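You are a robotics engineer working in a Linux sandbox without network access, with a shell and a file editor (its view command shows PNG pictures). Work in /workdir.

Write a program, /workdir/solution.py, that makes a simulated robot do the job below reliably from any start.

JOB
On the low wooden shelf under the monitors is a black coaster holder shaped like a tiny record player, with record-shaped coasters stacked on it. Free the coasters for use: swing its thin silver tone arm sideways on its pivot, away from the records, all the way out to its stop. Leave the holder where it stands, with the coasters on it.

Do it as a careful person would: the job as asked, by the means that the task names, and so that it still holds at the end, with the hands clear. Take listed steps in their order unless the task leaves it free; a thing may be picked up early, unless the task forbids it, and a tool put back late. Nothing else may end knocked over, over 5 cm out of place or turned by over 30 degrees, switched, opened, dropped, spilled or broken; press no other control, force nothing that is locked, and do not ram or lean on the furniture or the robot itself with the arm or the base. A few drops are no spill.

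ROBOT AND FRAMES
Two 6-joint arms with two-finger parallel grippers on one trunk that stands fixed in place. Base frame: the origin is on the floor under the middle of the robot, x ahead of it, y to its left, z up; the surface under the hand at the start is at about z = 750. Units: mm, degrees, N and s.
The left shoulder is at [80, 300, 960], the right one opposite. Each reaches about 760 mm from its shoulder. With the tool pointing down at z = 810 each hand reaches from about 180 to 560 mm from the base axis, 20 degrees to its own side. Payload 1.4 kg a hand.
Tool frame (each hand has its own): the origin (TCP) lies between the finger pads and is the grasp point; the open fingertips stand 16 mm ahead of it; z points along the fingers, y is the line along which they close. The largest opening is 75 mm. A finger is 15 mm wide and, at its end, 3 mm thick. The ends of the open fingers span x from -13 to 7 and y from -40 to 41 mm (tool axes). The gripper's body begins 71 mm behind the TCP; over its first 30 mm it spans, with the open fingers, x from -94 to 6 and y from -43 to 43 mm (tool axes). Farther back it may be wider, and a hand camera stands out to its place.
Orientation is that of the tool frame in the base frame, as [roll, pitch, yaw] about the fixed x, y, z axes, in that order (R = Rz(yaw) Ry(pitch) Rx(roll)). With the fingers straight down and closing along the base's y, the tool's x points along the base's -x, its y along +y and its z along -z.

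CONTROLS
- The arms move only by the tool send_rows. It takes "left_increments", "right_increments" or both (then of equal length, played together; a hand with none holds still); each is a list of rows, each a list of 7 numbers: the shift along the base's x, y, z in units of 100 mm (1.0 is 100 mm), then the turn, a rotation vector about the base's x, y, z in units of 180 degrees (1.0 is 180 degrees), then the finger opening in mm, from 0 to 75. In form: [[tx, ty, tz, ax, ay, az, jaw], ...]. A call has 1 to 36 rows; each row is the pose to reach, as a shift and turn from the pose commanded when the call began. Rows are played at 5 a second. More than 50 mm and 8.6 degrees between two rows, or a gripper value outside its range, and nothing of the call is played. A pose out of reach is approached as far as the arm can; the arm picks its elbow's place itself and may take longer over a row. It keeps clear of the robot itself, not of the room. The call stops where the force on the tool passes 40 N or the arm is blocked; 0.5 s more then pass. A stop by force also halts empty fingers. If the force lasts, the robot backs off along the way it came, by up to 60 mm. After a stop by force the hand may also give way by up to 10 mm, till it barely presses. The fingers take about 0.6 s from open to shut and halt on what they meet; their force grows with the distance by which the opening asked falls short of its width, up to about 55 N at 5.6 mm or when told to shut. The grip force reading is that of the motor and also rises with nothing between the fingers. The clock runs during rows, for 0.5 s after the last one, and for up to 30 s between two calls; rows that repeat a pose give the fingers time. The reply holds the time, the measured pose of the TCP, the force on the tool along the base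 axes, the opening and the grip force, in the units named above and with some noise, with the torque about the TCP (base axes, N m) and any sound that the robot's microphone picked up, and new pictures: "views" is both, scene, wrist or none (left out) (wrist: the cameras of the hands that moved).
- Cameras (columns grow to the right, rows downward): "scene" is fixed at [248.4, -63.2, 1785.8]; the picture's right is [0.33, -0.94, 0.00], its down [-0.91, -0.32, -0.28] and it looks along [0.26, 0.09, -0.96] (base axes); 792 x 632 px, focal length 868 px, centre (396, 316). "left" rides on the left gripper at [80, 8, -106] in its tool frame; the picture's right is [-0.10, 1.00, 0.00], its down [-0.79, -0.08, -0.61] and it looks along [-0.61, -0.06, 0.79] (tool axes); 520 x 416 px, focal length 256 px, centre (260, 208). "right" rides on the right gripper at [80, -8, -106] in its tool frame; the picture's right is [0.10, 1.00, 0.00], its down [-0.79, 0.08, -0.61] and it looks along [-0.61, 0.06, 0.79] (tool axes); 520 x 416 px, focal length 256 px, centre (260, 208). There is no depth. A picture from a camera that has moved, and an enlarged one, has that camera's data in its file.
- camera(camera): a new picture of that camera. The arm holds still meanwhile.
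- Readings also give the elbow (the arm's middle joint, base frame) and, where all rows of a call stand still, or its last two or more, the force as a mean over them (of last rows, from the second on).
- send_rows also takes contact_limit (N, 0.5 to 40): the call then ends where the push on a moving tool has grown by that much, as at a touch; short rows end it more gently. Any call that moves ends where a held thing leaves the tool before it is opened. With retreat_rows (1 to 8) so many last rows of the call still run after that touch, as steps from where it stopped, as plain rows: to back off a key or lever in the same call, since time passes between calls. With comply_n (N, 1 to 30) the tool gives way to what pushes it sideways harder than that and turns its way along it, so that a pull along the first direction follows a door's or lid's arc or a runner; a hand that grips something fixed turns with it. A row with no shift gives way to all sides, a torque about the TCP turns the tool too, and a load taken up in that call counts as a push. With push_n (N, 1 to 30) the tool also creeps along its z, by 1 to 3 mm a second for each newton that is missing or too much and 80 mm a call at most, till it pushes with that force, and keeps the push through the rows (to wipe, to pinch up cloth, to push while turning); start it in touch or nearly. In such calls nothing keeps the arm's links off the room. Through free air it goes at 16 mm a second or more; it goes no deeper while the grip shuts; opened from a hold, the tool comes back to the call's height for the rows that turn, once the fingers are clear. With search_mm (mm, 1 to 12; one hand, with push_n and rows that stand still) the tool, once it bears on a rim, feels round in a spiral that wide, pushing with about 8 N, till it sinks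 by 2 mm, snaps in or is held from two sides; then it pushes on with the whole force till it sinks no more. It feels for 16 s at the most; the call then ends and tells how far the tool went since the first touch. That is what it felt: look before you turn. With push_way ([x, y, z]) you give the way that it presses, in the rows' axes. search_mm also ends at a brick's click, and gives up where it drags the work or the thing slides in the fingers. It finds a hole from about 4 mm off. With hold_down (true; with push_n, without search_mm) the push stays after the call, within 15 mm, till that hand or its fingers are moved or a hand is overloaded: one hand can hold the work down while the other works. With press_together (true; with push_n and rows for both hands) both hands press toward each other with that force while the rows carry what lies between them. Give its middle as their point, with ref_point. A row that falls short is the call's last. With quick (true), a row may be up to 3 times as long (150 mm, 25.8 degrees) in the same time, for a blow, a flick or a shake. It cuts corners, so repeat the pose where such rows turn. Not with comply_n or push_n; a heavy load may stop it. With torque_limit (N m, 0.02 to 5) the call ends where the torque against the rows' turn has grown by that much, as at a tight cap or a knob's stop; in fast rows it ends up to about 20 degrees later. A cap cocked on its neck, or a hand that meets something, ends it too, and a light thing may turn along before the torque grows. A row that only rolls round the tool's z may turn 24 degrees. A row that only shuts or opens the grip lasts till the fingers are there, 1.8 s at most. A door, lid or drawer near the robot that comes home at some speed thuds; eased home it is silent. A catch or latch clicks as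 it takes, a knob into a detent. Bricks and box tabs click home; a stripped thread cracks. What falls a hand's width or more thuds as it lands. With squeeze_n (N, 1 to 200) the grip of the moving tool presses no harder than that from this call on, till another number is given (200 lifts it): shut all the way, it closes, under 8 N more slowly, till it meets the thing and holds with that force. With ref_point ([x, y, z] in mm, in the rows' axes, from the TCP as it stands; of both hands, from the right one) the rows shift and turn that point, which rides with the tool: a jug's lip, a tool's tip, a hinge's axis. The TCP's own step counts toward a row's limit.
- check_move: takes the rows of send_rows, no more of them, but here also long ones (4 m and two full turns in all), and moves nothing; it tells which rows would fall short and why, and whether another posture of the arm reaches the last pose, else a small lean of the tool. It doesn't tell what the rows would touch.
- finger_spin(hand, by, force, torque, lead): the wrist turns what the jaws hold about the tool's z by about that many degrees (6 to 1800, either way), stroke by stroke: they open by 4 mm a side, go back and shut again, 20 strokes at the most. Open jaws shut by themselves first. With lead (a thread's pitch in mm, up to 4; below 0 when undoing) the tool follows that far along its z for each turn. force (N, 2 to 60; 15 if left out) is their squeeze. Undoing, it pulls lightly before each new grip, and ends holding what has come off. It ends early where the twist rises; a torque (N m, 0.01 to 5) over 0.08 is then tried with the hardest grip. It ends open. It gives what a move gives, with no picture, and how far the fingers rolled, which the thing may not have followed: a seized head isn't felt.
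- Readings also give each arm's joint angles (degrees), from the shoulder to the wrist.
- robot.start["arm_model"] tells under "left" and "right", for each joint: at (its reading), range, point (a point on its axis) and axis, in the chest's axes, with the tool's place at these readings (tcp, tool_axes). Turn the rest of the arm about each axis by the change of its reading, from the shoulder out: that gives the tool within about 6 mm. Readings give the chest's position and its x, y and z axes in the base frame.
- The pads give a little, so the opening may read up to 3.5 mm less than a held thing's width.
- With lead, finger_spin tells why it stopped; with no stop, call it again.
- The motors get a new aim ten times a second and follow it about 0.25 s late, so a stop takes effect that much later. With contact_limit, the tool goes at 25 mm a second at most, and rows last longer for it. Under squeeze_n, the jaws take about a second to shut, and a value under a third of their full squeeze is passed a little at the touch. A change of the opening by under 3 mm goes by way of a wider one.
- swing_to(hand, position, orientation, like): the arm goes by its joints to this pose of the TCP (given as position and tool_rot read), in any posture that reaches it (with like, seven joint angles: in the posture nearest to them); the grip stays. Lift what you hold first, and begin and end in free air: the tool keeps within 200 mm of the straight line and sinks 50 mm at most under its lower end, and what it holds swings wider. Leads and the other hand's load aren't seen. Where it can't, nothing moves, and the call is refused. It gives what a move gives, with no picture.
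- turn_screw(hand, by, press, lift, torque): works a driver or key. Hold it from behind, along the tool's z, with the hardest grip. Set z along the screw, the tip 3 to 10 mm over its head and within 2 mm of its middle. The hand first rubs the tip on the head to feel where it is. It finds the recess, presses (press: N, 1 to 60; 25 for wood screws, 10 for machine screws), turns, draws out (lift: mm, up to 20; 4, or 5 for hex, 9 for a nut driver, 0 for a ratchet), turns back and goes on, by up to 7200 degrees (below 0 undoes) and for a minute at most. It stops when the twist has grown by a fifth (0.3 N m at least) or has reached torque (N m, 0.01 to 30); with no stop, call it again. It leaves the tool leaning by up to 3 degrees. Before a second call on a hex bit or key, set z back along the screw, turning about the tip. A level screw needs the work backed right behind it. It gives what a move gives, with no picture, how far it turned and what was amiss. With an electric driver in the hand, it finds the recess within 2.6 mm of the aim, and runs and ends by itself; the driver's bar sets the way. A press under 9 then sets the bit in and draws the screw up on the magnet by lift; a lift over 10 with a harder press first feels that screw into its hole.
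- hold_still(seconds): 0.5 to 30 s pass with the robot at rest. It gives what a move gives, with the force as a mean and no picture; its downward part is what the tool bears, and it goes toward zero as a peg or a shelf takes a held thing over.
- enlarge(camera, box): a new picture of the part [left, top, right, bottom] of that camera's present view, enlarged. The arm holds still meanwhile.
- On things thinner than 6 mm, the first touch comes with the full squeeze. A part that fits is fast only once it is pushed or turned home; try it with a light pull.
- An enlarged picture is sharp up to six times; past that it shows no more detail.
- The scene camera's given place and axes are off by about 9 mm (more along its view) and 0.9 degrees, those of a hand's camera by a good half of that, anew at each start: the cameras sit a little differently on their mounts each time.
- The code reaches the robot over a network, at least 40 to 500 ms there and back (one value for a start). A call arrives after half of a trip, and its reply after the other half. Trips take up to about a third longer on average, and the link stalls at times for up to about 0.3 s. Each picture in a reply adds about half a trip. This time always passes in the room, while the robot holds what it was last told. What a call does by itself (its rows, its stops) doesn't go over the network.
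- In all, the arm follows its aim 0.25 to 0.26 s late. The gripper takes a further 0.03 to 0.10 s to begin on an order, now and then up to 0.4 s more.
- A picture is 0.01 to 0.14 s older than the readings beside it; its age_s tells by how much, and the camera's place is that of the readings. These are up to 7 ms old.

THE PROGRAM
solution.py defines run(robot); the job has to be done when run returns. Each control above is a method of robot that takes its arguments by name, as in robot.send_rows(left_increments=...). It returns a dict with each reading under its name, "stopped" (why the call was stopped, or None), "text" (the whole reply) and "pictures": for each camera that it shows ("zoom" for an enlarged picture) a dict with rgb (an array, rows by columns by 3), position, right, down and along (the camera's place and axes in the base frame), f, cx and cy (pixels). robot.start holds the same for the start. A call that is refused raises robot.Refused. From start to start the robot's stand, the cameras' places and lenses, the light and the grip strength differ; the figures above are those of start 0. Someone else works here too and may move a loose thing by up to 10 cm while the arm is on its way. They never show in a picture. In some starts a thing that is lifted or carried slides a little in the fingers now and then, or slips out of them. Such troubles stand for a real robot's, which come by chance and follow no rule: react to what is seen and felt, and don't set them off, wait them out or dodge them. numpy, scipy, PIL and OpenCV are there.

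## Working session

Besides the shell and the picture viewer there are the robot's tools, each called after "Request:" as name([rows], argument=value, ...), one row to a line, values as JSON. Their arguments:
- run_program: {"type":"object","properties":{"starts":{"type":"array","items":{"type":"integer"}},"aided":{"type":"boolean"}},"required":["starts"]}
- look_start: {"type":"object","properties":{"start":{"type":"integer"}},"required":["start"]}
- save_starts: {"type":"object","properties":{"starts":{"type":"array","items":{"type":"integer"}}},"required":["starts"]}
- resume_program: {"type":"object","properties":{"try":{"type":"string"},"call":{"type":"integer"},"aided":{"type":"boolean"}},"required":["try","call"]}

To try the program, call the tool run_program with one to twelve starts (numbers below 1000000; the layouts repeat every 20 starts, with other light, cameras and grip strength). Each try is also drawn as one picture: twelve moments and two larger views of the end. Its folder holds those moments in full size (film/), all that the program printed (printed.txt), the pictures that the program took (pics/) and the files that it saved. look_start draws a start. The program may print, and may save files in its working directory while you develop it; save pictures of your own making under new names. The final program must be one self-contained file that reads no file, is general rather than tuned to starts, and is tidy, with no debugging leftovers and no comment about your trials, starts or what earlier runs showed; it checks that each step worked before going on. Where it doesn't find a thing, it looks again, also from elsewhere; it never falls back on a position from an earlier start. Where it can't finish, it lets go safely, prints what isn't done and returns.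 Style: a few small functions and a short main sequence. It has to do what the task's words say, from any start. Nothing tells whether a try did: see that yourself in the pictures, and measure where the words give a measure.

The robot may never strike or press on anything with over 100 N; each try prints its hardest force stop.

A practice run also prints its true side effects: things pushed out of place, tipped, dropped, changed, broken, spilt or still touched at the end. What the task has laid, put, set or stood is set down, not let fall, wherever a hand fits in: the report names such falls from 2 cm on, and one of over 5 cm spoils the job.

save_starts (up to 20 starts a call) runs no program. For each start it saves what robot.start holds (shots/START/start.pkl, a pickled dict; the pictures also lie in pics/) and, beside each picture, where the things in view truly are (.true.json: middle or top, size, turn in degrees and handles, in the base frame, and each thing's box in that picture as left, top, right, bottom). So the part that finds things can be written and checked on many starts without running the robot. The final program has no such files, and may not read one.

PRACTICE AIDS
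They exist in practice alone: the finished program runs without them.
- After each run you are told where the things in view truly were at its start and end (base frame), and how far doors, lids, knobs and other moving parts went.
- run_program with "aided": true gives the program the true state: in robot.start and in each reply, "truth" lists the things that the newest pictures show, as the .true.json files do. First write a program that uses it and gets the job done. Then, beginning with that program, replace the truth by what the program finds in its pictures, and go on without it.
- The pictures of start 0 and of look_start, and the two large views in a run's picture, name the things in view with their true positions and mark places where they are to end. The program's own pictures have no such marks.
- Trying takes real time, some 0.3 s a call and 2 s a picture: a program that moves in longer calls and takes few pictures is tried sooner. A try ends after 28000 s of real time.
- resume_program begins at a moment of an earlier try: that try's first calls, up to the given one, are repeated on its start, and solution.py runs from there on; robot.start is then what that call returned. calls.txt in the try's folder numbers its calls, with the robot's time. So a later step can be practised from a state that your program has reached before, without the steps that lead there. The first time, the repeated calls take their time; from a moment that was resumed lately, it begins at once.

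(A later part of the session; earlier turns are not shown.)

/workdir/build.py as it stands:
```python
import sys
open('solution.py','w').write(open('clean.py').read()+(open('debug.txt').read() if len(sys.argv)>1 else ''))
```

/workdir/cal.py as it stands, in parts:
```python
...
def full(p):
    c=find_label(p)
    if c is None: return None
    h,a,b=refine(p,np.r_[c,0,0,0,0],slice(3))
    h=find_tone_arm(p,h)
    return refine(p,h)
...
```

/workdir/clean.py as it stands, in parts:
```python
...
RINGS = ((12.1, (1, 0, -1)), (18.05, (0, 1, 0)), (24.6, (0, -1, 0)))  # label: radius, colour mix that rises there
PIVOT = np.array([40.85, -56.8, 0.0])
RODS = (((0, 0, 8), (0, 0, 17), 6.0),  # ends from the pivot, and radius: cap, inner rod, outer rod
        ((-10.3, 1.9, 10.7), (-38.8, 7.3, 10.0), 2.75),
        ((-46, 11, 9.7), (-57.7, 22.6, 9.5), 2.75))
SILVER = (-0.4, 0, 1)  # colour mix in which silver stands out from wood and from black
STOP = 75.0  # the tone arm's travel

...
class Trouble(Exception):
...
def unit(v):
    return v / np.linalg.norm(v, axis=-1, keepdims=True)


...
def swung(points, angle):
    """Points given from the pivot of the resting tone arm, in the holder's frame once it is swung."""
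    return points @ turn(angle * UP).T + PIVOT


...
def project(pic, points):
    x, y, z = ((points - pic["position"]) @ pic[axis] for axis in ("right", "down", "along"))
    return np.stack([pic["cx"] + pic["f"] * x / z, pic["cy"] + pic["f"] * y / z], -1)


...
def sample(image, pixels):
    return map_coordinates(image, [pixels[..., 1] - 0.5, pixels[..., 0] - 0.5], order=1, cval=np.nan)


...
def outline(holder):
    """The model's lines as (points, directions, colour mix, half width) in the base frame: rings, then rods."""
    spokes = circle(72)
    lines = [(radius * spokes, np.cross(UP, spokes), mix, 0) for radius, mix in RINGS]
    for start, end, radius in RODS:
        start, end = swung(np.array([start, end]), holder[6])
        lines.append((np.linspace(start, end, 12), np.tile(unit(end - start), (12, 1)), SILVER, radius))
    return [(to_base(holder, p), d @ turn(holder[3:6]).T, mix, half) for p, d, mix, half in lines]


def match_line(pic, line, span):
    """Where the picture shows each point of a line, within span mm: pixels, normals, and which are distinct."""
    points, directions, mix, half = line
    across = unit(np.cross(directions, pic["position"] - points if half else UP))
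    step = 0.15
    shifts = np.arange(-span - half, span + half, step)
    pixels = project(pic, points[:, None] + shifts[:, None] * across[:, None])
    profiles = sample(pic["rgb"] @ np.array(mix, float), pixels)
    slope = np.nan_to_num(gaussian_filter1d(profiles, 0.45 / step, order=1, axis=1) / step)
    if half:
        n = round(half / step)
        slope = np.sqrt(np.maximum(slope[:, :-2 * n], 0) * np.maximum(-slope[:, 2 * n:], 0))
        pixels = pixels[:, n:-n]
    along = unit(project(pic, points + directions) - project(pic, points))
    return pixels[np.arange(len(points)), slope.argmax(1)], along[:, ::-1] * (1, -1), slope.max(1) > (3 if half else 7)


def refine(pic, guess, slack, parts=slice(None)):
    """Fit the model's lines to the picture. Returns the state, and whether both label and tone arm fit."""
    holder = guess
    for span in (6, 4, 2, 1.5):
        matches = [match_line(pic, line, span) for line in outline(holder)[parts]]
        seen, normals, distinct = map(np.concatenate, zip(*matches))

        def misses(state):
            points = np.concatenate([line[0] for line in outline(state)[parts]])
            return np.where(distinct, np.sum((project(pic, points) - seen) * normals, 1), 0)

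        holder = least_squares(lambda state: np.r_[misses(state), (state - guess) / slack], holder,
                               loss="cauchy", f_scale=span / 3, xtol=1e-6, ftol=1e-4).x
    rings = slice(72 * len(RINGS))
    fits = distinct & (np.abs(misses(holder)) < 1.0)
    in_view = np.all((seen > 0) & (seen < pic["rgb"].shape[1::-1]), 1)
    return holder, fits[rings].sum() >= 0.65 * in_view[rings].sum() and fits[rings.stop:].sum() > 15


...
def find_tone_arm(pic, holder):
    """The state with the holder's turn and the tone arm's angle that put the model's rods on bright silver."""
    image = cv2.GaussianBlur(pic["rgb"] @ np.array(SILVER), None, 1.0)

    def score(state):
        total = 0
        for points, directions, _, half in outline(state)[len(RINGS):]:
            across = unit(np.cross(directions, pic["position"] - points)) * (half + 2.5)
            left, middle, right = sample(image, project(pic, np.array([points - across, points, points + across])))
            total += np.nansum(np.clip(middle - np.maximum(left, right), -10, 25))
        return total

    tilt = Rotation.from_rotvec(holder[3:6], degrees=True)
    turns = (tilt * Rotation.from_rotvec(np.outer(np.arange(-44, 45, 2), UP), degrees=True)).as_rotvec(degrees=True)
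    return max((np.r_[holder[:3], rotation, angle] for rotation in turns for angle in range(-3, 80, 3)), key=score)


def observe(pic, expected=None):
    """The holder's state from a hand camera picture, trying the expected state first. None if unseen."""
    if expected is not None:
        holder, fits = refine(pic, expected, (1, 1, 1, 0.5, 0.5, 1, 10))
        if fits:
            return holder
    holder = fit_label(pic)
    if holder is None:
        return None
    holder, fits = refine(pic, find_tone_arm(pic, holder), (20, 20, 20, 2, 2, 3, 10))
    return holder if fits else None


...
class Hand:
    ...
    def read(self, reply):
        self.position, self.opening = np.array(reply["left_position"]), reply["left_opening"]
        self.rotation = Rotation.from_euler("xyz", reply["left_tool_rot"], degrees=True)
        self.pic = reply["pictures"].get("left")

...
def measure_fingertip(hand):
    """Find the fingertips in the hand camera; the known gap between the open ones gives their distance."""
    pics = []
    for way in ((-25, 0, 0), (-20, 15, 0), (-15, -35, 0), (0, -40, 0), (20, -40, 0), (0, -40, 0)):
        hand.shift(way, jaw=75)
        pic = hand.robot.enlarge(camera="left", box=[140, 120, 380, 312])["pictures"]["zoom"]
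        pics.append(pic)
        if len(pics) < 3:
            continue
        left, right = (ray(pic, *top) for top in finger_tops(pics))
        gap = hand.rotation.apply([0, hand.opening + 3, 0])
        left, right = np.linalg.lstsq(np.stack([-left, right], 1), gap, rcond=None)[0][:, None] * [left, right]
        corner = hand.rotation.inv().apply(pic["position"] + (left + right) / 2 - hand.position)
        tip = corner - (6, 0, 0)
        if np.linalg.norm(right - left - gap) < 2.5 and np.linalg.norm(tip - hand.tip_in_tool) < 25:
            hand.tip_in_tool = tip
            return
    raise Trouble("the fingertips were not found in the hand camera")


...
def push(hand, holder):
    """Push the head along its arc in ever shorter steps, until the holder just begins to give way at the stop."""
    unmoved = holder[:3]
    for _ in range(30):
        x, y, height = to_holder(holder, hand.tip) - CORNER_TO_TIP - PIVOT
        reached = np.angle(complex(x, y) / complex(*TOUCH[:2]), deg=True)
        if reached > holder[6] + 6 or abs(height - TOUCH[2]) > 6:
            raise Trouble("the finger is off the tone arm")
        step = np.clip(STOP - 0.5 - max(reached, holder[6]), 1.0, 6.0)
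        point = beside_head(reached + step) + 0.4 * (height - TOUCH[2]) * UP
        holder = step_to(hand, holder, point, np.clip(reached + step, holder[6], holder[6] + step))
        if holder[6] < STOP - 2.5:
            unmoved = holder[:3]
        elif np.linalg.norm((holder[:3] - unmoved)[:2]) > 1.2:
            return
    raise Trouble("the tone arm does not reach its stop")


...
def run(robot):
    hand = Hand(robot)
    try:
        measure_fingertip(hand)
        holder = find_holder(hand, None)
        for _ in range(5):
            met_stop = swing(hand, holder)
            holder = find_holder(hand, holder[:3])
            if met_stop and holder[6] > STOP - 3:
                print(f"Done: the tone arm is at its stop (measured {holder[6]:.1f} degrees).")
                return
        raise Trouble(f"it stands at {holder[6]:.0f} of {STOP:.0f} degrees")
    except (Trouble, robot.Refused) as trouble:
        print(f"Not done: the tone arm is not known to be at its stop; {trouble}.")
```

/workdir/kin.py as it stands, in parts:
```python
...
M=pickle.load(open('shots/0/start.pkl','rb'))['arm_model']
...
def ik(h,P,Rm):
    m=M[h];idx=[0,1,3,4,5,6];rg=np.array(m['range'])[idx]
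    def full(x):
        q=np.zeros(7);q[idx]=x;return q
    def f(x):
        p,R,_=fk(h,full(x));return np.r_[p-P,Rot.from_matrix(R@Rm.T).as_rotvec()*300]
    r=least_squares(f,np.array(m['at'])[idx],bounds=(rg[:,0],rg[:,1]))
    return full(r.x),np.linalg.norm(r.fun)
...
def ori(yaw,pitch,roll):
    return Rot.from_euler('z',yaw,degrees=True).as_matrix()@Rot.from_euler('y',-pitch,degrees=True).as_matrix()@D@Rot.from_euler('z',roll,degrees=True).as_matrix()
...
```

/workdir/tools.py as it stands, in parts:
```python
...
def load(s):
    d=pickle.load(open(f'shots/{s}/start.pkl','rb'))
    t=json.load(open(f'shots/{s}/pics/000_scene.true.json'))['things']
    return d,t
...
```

View /workdir/m.png

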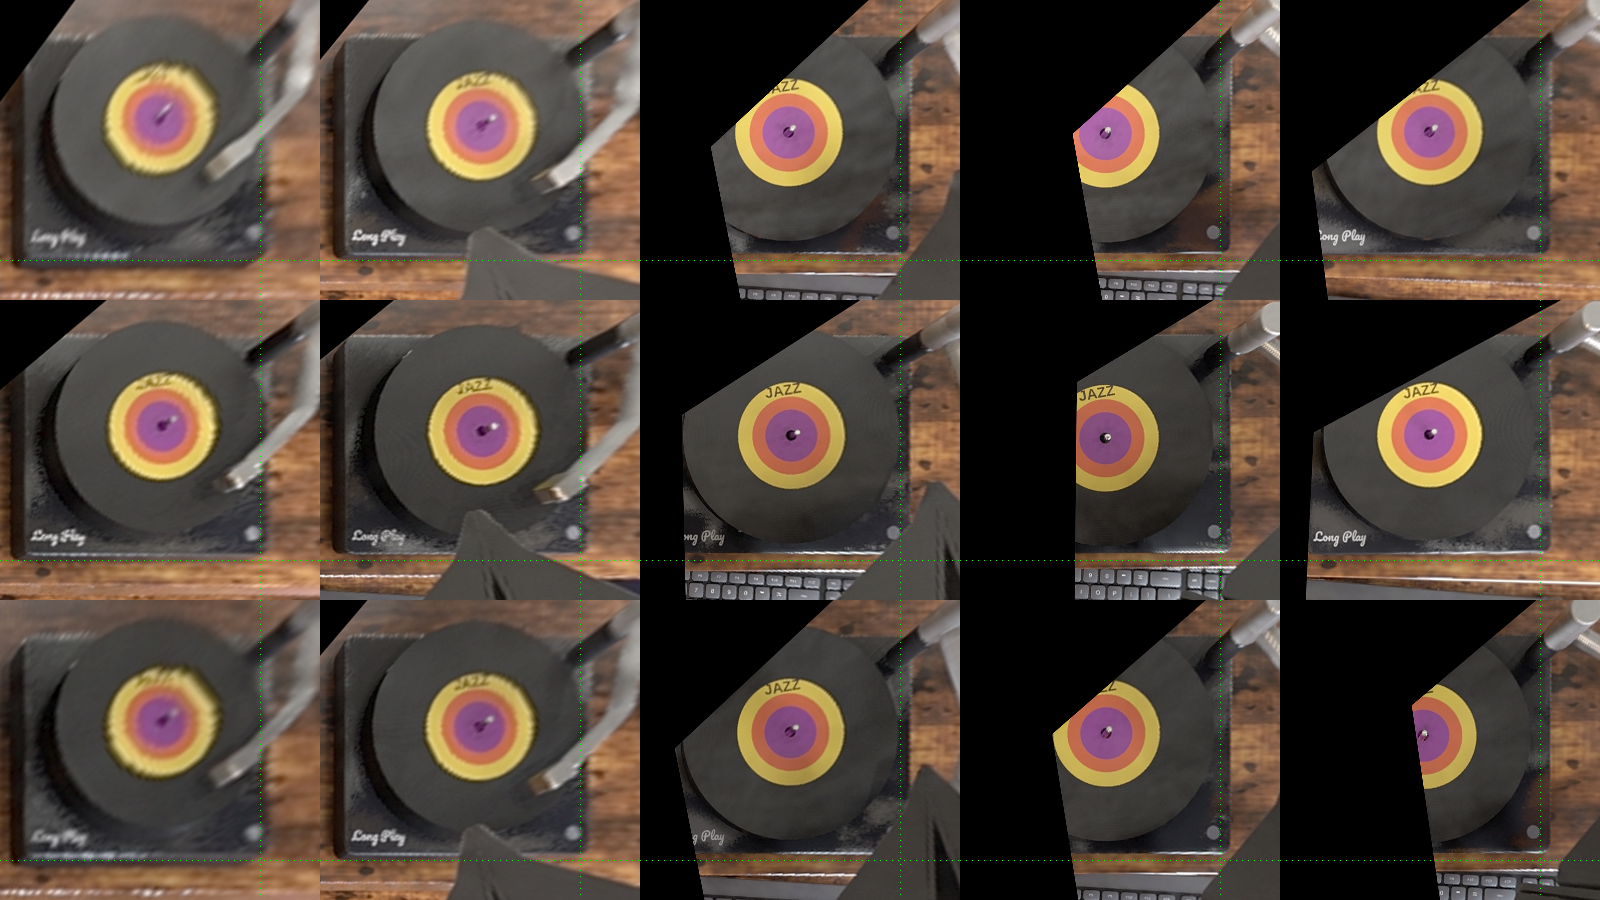

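```bash
cd /workdir && python3 - <<'E'
s=open('clean.py').read()
def rep(a,b):
    global s
    assert s.count(a)==1,a
    s=s.replace(a,b)
rep('''PIVOT = np.array([40.85, -56.8, 0.0])
RODS = (((0, 0, 8), (0, 0, 17), 6.0),  # ends from the pivot, and radius: cap, inner rod, outer rod
        ((-10.3, 1.9, 10.7), (-38.8, 7.3, 10.0), 2.75),
        ((-46, 11, 9.7), (-57.7, 22.6, 9.5), 2.75))
SILVER = (-0.4, 0, 1)  # colour mix in which silver stands out from wood and from black
''','''EDGE = np.array([(-52, -64.5, -7.5), (20, -64.5, -7.5)])  # the base plate's right edge
PIVOT = np.array([40.85, -56.8, 0.0])
RODS = np.array([[(-10.3, 1.9, 10.7), (-38.8, 7.3, 10.0)], [(-46, 11, 9.7), (-57.7, 22.6, 9.5)]])  # from the pivot
ROD_RADIUS = 2.75
WOOD, SILVER = (1, 0, -1), (-0.4, 0, 1)  # colour mixes in which these stand out
''')
rep('''in the base frame: rings, then rods."""''','''in the base frame: rings, edge, rods."""''')
rep('''    for start, end, radius in RODS:
        start, end = swung(np.array([start, end]), holder[6])
        lines.append((np.linspace(start, end, 12), np.tile(unit(end - start), (12, 1)), SILVER, radius))
''','''    for (start, end), mix, half in [(EDGE, WOOD, 0)] + [(rod, SILVER, ROD_RADIUS) for rod in swung(RODS, holder[6])]:
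        lines.append((np.linspace(start, end, 20), np.tile(unit(end - start), (20, 1)), mix, half))
''')
rep('''slope.max(1) > (3 if half else 7)''','''slope.max(1) > 3''')
rep('''        holder = least_squares(lambda state: np.r_[misses(state), (state - guess) / slack], holder,
                               loss="cauchy", f_scale=span / 3, xtol=1e-6, ftol=1e-4).x
    rings = slice(72 * len(RINGS))
    fits = distinct & (np.abs(misses(holder)) < 1.0)
    in_view = np.all((seen > 0) & (seen < pic["rgb"].shape[1::-1]), 1)
    return holder, fits[rings].sum() >= 0.65 * in_view[rings].sum() and fits[rings.stop:].sum() > 15
''','''        def cost(state):
            return np.r_[span / 4 * np.arcsinh(misses(state) * 4 / span), (state - guess) / slack]

        holder = least_squares(cost, holder, xtol=1e-6, ftol=1e-4).x
    on_rod = np.concatenate([np.full(len(points), half > 0) for points, _, _, half in outline(holder)[parts]])
    in_view = np.all((seen > 0) & (seen < pic["rgb"].shape[1::-1]), 1)
    fits = distinct & (np.abs(misses(holder)) < 1.2)
    return holder, fits[~on_rod].sum() > 0.6 * in_view[~on_rod].sum() and fits[on_rod].sum() > 0.5 * on_rod.sum()
''')
rep('''    """The state with the holder's turn and the tone arm's angle that put the model's rods on bright silver."""
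    image = cv2.GaussianBlur(pic["rgb"] @ np.array(SILVER), None, 1.0)

    def score(state):
        total = 0
        for points, directions, _, half in outline(state)[len(RINGS):]:
            across = unit(np.cross(directions, pic["position"] - points)) * (half + 2.5)
            left, middle, right = sample(image, project(pic, np.array([points - across, points, points + across])))
            total += np.nansum(np.clip(middle - np.maximum(left, right), -10, 25))
        return total
''','''    """The state with the holder's turn and the tone arm's angle that best suit the plate's edge and the rods."""
    images = {mix: cv2.GaussianBlur(pic["rgb"] @ np.array(mix, float), None, 1.0) for mix in (WOOD, SILVER)}

    def score(state):
        total = 0
        for points, directions, mix, half in outline(state)[len(RINGS):]:
            across = unit(np.cross(directions, pic["position"] - points)) * (half + 2.5)
            inner, middle, outer = sample(images[mix], project(pic, points + np.multiply.outer([-1, 0, 1], across)))
            total += np.nansum(np.clip(middle - np.maximum(inner, outer) if half else outer - inner, -10, 25))
        return total
''')
rep("(1, 1, 1, 0.5, 0.5, 1, 10)","(1.5, 1.5, 1.5, 0.2, 0.2, 0.4, 10)")
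rep("((-25, 0, 0), (-20, 15, 0), (-15, -35, 0), (0, -40, 0), (20, -40, 0), (0, -40, 0))","((-25, 0, 0), (-15, 45, 0), (-15, 45, 0), (-30, -25, 0), (0, -90, 0), (0, -90, 0))")
open('clean.py','w').write(s)
E
cat > counts.py <<'E'
from clean import *
def counts(pic,h):
    seen,n,d=map(np.concatenate,zip(*[match_line(pic,l,1.5) for l in outline(h)]))
    m=np.sum((project(pic,np.concatenate([l[0] for l in outline(h)]))-seen)*n,1)
    f=d&(abs(m)<1.2);v=np.all((seen>0)&(seen<pic['rgb'].shape[1::-1]),1)
    return int(f[:236].sum()),int(v[:236].sum()),int(f[236:].sum()),int(f[216:236].sum())
E
cat > replay.py <<'E'
import pickle,glob,sys,numpy as np,clean as C
from clean import *
from counts import counts
from multiprocessing import Pool
np.set_printoptions(precision=1,suppress=True,linewidth=250,formatter={'float':lambda x:f'{x:.1f}'})
def job(d):
    L=pickle.load(open(d+'/log.pkl','rb'));h=None;A=[];T=[];Y=[];Cn=[];far=[]
    for e in L:
        if e['h'] is None: continue
        g=None if e['last'] is None or h is None else np.r_[h[:6],e['last'][6]]
        h=observe(e['pic'],g)
        if h is None: A.append(np.nan);T.append(np.nan);continue
        if g is None: far.append(h[6])
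        a=[t['now'] for t in e.get('truth',[]) if t['name']=='tone arm'];T.append(a[0] if a else np.nan);A.append(h[6]);Y.append(h[5]);Cn.append(counts(e['pic'],h))
    if not Y: return d
    A,T,Cn=np.array(A),np.array(T),np.array(Cn)
    err=np.array([np.nanmin(A-T),np.nanmean(A-T),np.nanmax(A-T)]) if np.isfinite(T).any() else ''
    return f"{d[5:]} lost {np.isnan(A).sum()} far {np.array(far)} err {err} first {A[1:6]} last {A[-5:]} yaw {np.array(Y)[[0,1,6,12,-5,-4,-3,-2,-1] if len(Y)>13 else [0]]} frac {(Cn[:,0]/Cn[:,1]).min():.2f} rod {Cn[:,2].min()} edge {np.median(Cn[:,3])}"
if __name__=='__main__':
    with Pool(4) as p: print('\n'.join(p.map(job,sorted(sum([glob.glob(a) for a in sys.argv[1:]],[])))))
E
python3 replay.py 'runs/00[678]*'
```

```text
006_start0 lost 0 far [0.7 74.5] err [-1.7 -0.4 0.7] first [0.5 0.3 -0.1 0.0 -0.1] last [73.5 73.4 73.3 74.9 74.5] yaw [-0.6 -0.8 -1.1 -1.4 -1.5 -0.9 -0.2 0.2 0.2] frac 0.89 rod 39 edge 17.0
007_start12 lost 0 far [0.2 75.0] err [-1.3 -0.3 0.3] first [-0.1 -0.6 -0.5 -0.4 -0.3] last [73.3 74.4 74.6 74.6 75.0] yaw [1.5 1.6 1.9 1.9 2.1 2.5 3.3 3.5 4.2] frac 0.93 rod 37 edge 17.0
runs/007_start14
007_start8 lost 0 far [0.3 75.7] err [-1.2 -0.5 0.7] first [-0.3 -0.2 -0.2 -0.3 -0.2] last [73.9 73.9 73.9 73.8 75.7] yaw [-1.4 -1.3 -1.1 -1.1 -0.1 0.3 0.9 1.2 0.7] frac 0.91 rod 40 edge 18.0
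runs/008_start1
008_start11 lost 0 far [0.2 73.8 74.7] err  first [-0.0 -0.3 0.1 -0.0 0.1] last [73.9 74.0 74.2 74.1 74.7] yaw [1.1 1.1 1.5 1.5 2.2 2.3 2.7 3.0 2.7] frac 0.87 rod 35 edge 15.0
008_start14 lost 0 far [0.6 75.1] err  first [0.3 -0.2 -0.3 -0.2 -0.2] last [64.5 70.4 72.7 73.0 75.1] yaw [-4.0 -4.9 -5.2 -5.3 -4.8 -4.7 -4.7 -4.5 -4.9] frac 0.92 rod 40 edge 16.0
008_start15 lost 0 far [0.3 76.5] err  first [0.1 0.2 -0.2 0.0 0.1] last [73.5 73.6 73.8 73.8 76.5] yaw [-0.1 -0.1 -0.1 -0.3 0.0 0.1 0.3 0.5 -0.2] frac 0.93 rod 38 edge 17.0
008_start3 lost 0 far [0.3 76.7] err  first [-0.0 0.1 0.0 -0.1 -0.2] last [73.4 73.4 73.3 73.1 76.7] yaw [-0.5 -0.5 -0.3 -0.3 -0.4 -0.1 0.3 0.8 -0.0] frac 0.88 rod 39 edge 18.0
```

```bash
cd /workdir && cat > bundle.py <<'E'
import pickle,glob,numpy as np,clean as C
from clean import *
from scipy.sparse import lil_matrix
np.set_printoptions(precision=2,suppress=True,linewidth=200)
D=[]
for d in sorted(glob.glob('runs/00[678]*')):
    L=pickle.load(open(d+'/log.pkl','rb'))
    for i,e in enumerate(L):
        if e['h'] is None: continue
        a=[t['now'] for t in e.get('truth',[]) if t['name']=='tone arm']
        if a and i%3 and i<len(L)-4: continue
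        if not a: a=[0] if i in(1,3) else [75] if i>=len(L)-2 else []
        if not a: continue
        h=refine(e['pic'],np.r_[e['h'][:5],L[10]['h'][5]+(1 if i>15 else 0),a[0]],(5,5,5,1,1,2,1))[0]
        seen,n,g=map(np.concatenate,zip(*(match_line(e['pic'],l,1.5) for l in outline(h))))
        D.append((e['pic'],h,a[0],seen,n,g))
R0=C.RODS.copy();P0=C.PIVOT.copy();E0=C.EDGE.copy();K=16
def setp(x):
    C.RODS=R0+x[:12].reshape(2,2,3);C.PIVOT=P0+[x[12],x[13],0];C.EDGE=E0+[0,x[14],x[15]]
def f(x):
    setp(x);out=[x[:K]/2]
    for k,(pic,h,a,seen,n,g) in enumerate(D):
        s=np.r_[h[:6]+x[K+6*k:K+6+6*k],a]
        out.append(np.where(g,np.sum((project(pic,np.concatenate([l[0] for l in outline(s)]))-seen)*n,1),0))
    return np.concatenate(out)
N=K+6*len(D);M=276;S=lil_matrix((K+M*len(D),N));S[:,:K]=1
for k in range(len(D)):S[K+M*k:K+M*(k+1),K+6*k:K+6+6*k]=1
r=least_squares(f,np.zeros(N),jac_sparsity=S,loss='cauchy',f_scale=.5,max_nfev=80,x_scale='jac')
setp(r.x);print(C.RODS.tolist(),C.PIVOT,C.EDGE)
E=np.array([refine(p,np.r_[h[:6],a],(1.5,1.5,1.5,.5,.5,1,10))[0][6]-a for p,h,a,*_ in D]);A=np.array([x[2] for x in D])
for lo,hi in((0,1),(1,50),(50,74.9),(74.9,76)):
    m=(A>=lo)&(A<hi);print(lo,hi,m.sum(),np.array([E[m].min(),E[m].mean(),E[m].max(),E[m].std()]))
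E
python3 bundle.py | sed -E 's/([0-9]+\.[0-9]{2})[0-9]+/\1/g'
```

```text
[[[-11.59, 1.61, 10.46], [-39.18, 7.16, 9.89]], [[-45.89, 10.96, 9.50], [-57.68, 22.38, 9.25]]] [ 40.52 -56.61   0.  ] [[-52.   -64.89  -7.63]
 [ 20.   -64.89  -7.63]]
0 1 17 [-0.41  0.06  0.37  0.23]
1 50 9 [-0.18  0.31  0.72  0.25]
50 74.9 4 [-0.18  0.2   0.46  0.23]
74.9 76 21 [-1.15  0.14  2.58  0.95]
```

```bash
cd /workdir && python3 - <<'E'
s=open('clean.py').read()
def rep(a,b):
    global s
    assert s.count(a)==1,a
    s=s.replace(a,b)
rep("(-52, -64.5, -7.5), (20, -64.5, -7.5)","(-52, -64.9, -7.6), (20, -64.9, -7.6)")
rep("[40.85, -56.8, 0.0]","[40.5, -56.6, 0.0]")
rep("[[(-10.3, 1.9, 10.7), (-38.8, 7.3, 10.0)], [(-46, 11, 9.7), (-57.7, 22.6, 9.5)]]","[[(-11.6, 1.6, 10.5), (-39.2, 7.2, 9.9)], [(-45.9, 11, 9.5), (-57.7, 22.4, 9.3)]]")
rep('''    unmoved = holder[:3]
    for _ in range(30):''','''    last_turned = holder
    for _ in range(30):''')
rep('''        if holder[6] < STOP - 2.5:
            unmoved = holder[:3]
        elif np.linalg.norm((holder[:3] - unmoved)[:2]) > 1.2:
            return
''','''        if holder[6] < STOP - 4 or holder[6] > last_turned[6] + 0.6:
            last_turned = holder
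        elif np.linalg.norm((holder - last_turned)[:2]) > 1.0:
            return
''')
rep("holder[6] > STOP - 3:","holder[6] > STOP - 4:")
open('clean.py','w').write(s)
E
python3 build.py d; python3 - <<'E'
from kin import *
np.set_printoptions(precision=0,suppress=True,linewidth=200)
print(M['left']['range'])
for x in (640,697,740,790):
    for y in (194,94,44,0,-56):
        o=[]
        for off in((-19,-18),(-5,-104)):
            P=np.array([x+off[0],y+off[1],898.]);R=ori(np.degrees(np.arctan2(P[1]-300,P[0]-60))-18,60,100)
            q,e=ik('left',P-16*R[:,2],R);o.append((q[[1,3,4,5,6]].round().astype(int).tolist(),round(e)))
        print(x,y,o)
E
```

```text
[[-148.0, 173.0], [-88.0, 118.0], [0.0, 0.0], [2.0, 175.0], [-88.0, 88.0], [2.0, 178.0], [-118.0, 118.0]]
640 194 [([31, 114, -23, 73, -110], 0), ([37, 103, -19, 74, -110], 0)]
640 94 [([36, 106, -20, 73, -110], 0), ([45, 89, -13, 74, -110], 0)]
640 44 [([39, 99, -17, 74, -110], 0), ([50, 80, -8, 74, -110], 0)]
640 0 [([43, 92, -14, 74, -110], 0), ([55, 69, -3, 74, -110], 0)]
640 -56 [([49, 82, -9, 74, -110], 0), ([65, 50, 6, 74, -110], 0)]
697 194 [([40, 97, -16, 74, -110], 0), ([47, 85, -10, 74, -110], 0)]
697 94 [([45, 88, -12, 74, -110], 0), ([55, 69, -3, 74, -110], 0)]
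697 44 [([49, 81, -9, 74, -110], 0), ([62, 56, 3, 74, -110], 0)]
697 0 [([53, 73, -5, 74, -110], 0), ([71, 39, 12, 74, -110], 0)]
697 -56 [([60, 59, 2, 74, -110], 0), ([84, 14, 22, 74, -109], 17)]
740 194 [([48, 82, -9, 74, -110], 0), ([56, 67, -2, 74, -110], 0)]
740 94 [([54, 72, -4, 74, -110], 0), ([67, 46, 8, 74, -110], 0)]
740 44 [([58, 63, 0, 74, -110], 0), ([83, 14, 24, 74, -110], 2)]
740 0 [([64, 52, 5, 74, -110], 0), ([84, 14, 22, 74, -109], 21)]
740 -56 [([77, 27, 18, 74, -110], 0), ([85, 14, 19, 74, -109], 49)]
790 194 [([60, 60, 2, 74, -110], 0), ([73, 34, 14, 74, -110], 0)]
790 94 [([68, 44, 9, 74, -110], 0), ([84, 14, 22, 74, -109], 23)]
790 44 [([80, 21, 21, 74, -110], 0), ([85, 14, 20, 74, -109], 42)]
790 0 [([84, 14, 23, 74, -110], 14), ([86, 14, 18, 74, -109], 61)]
790 -56 [([85, 14, 20, 74, -109], 37), ([86, 14, 15, 74, -109], 88)]
```

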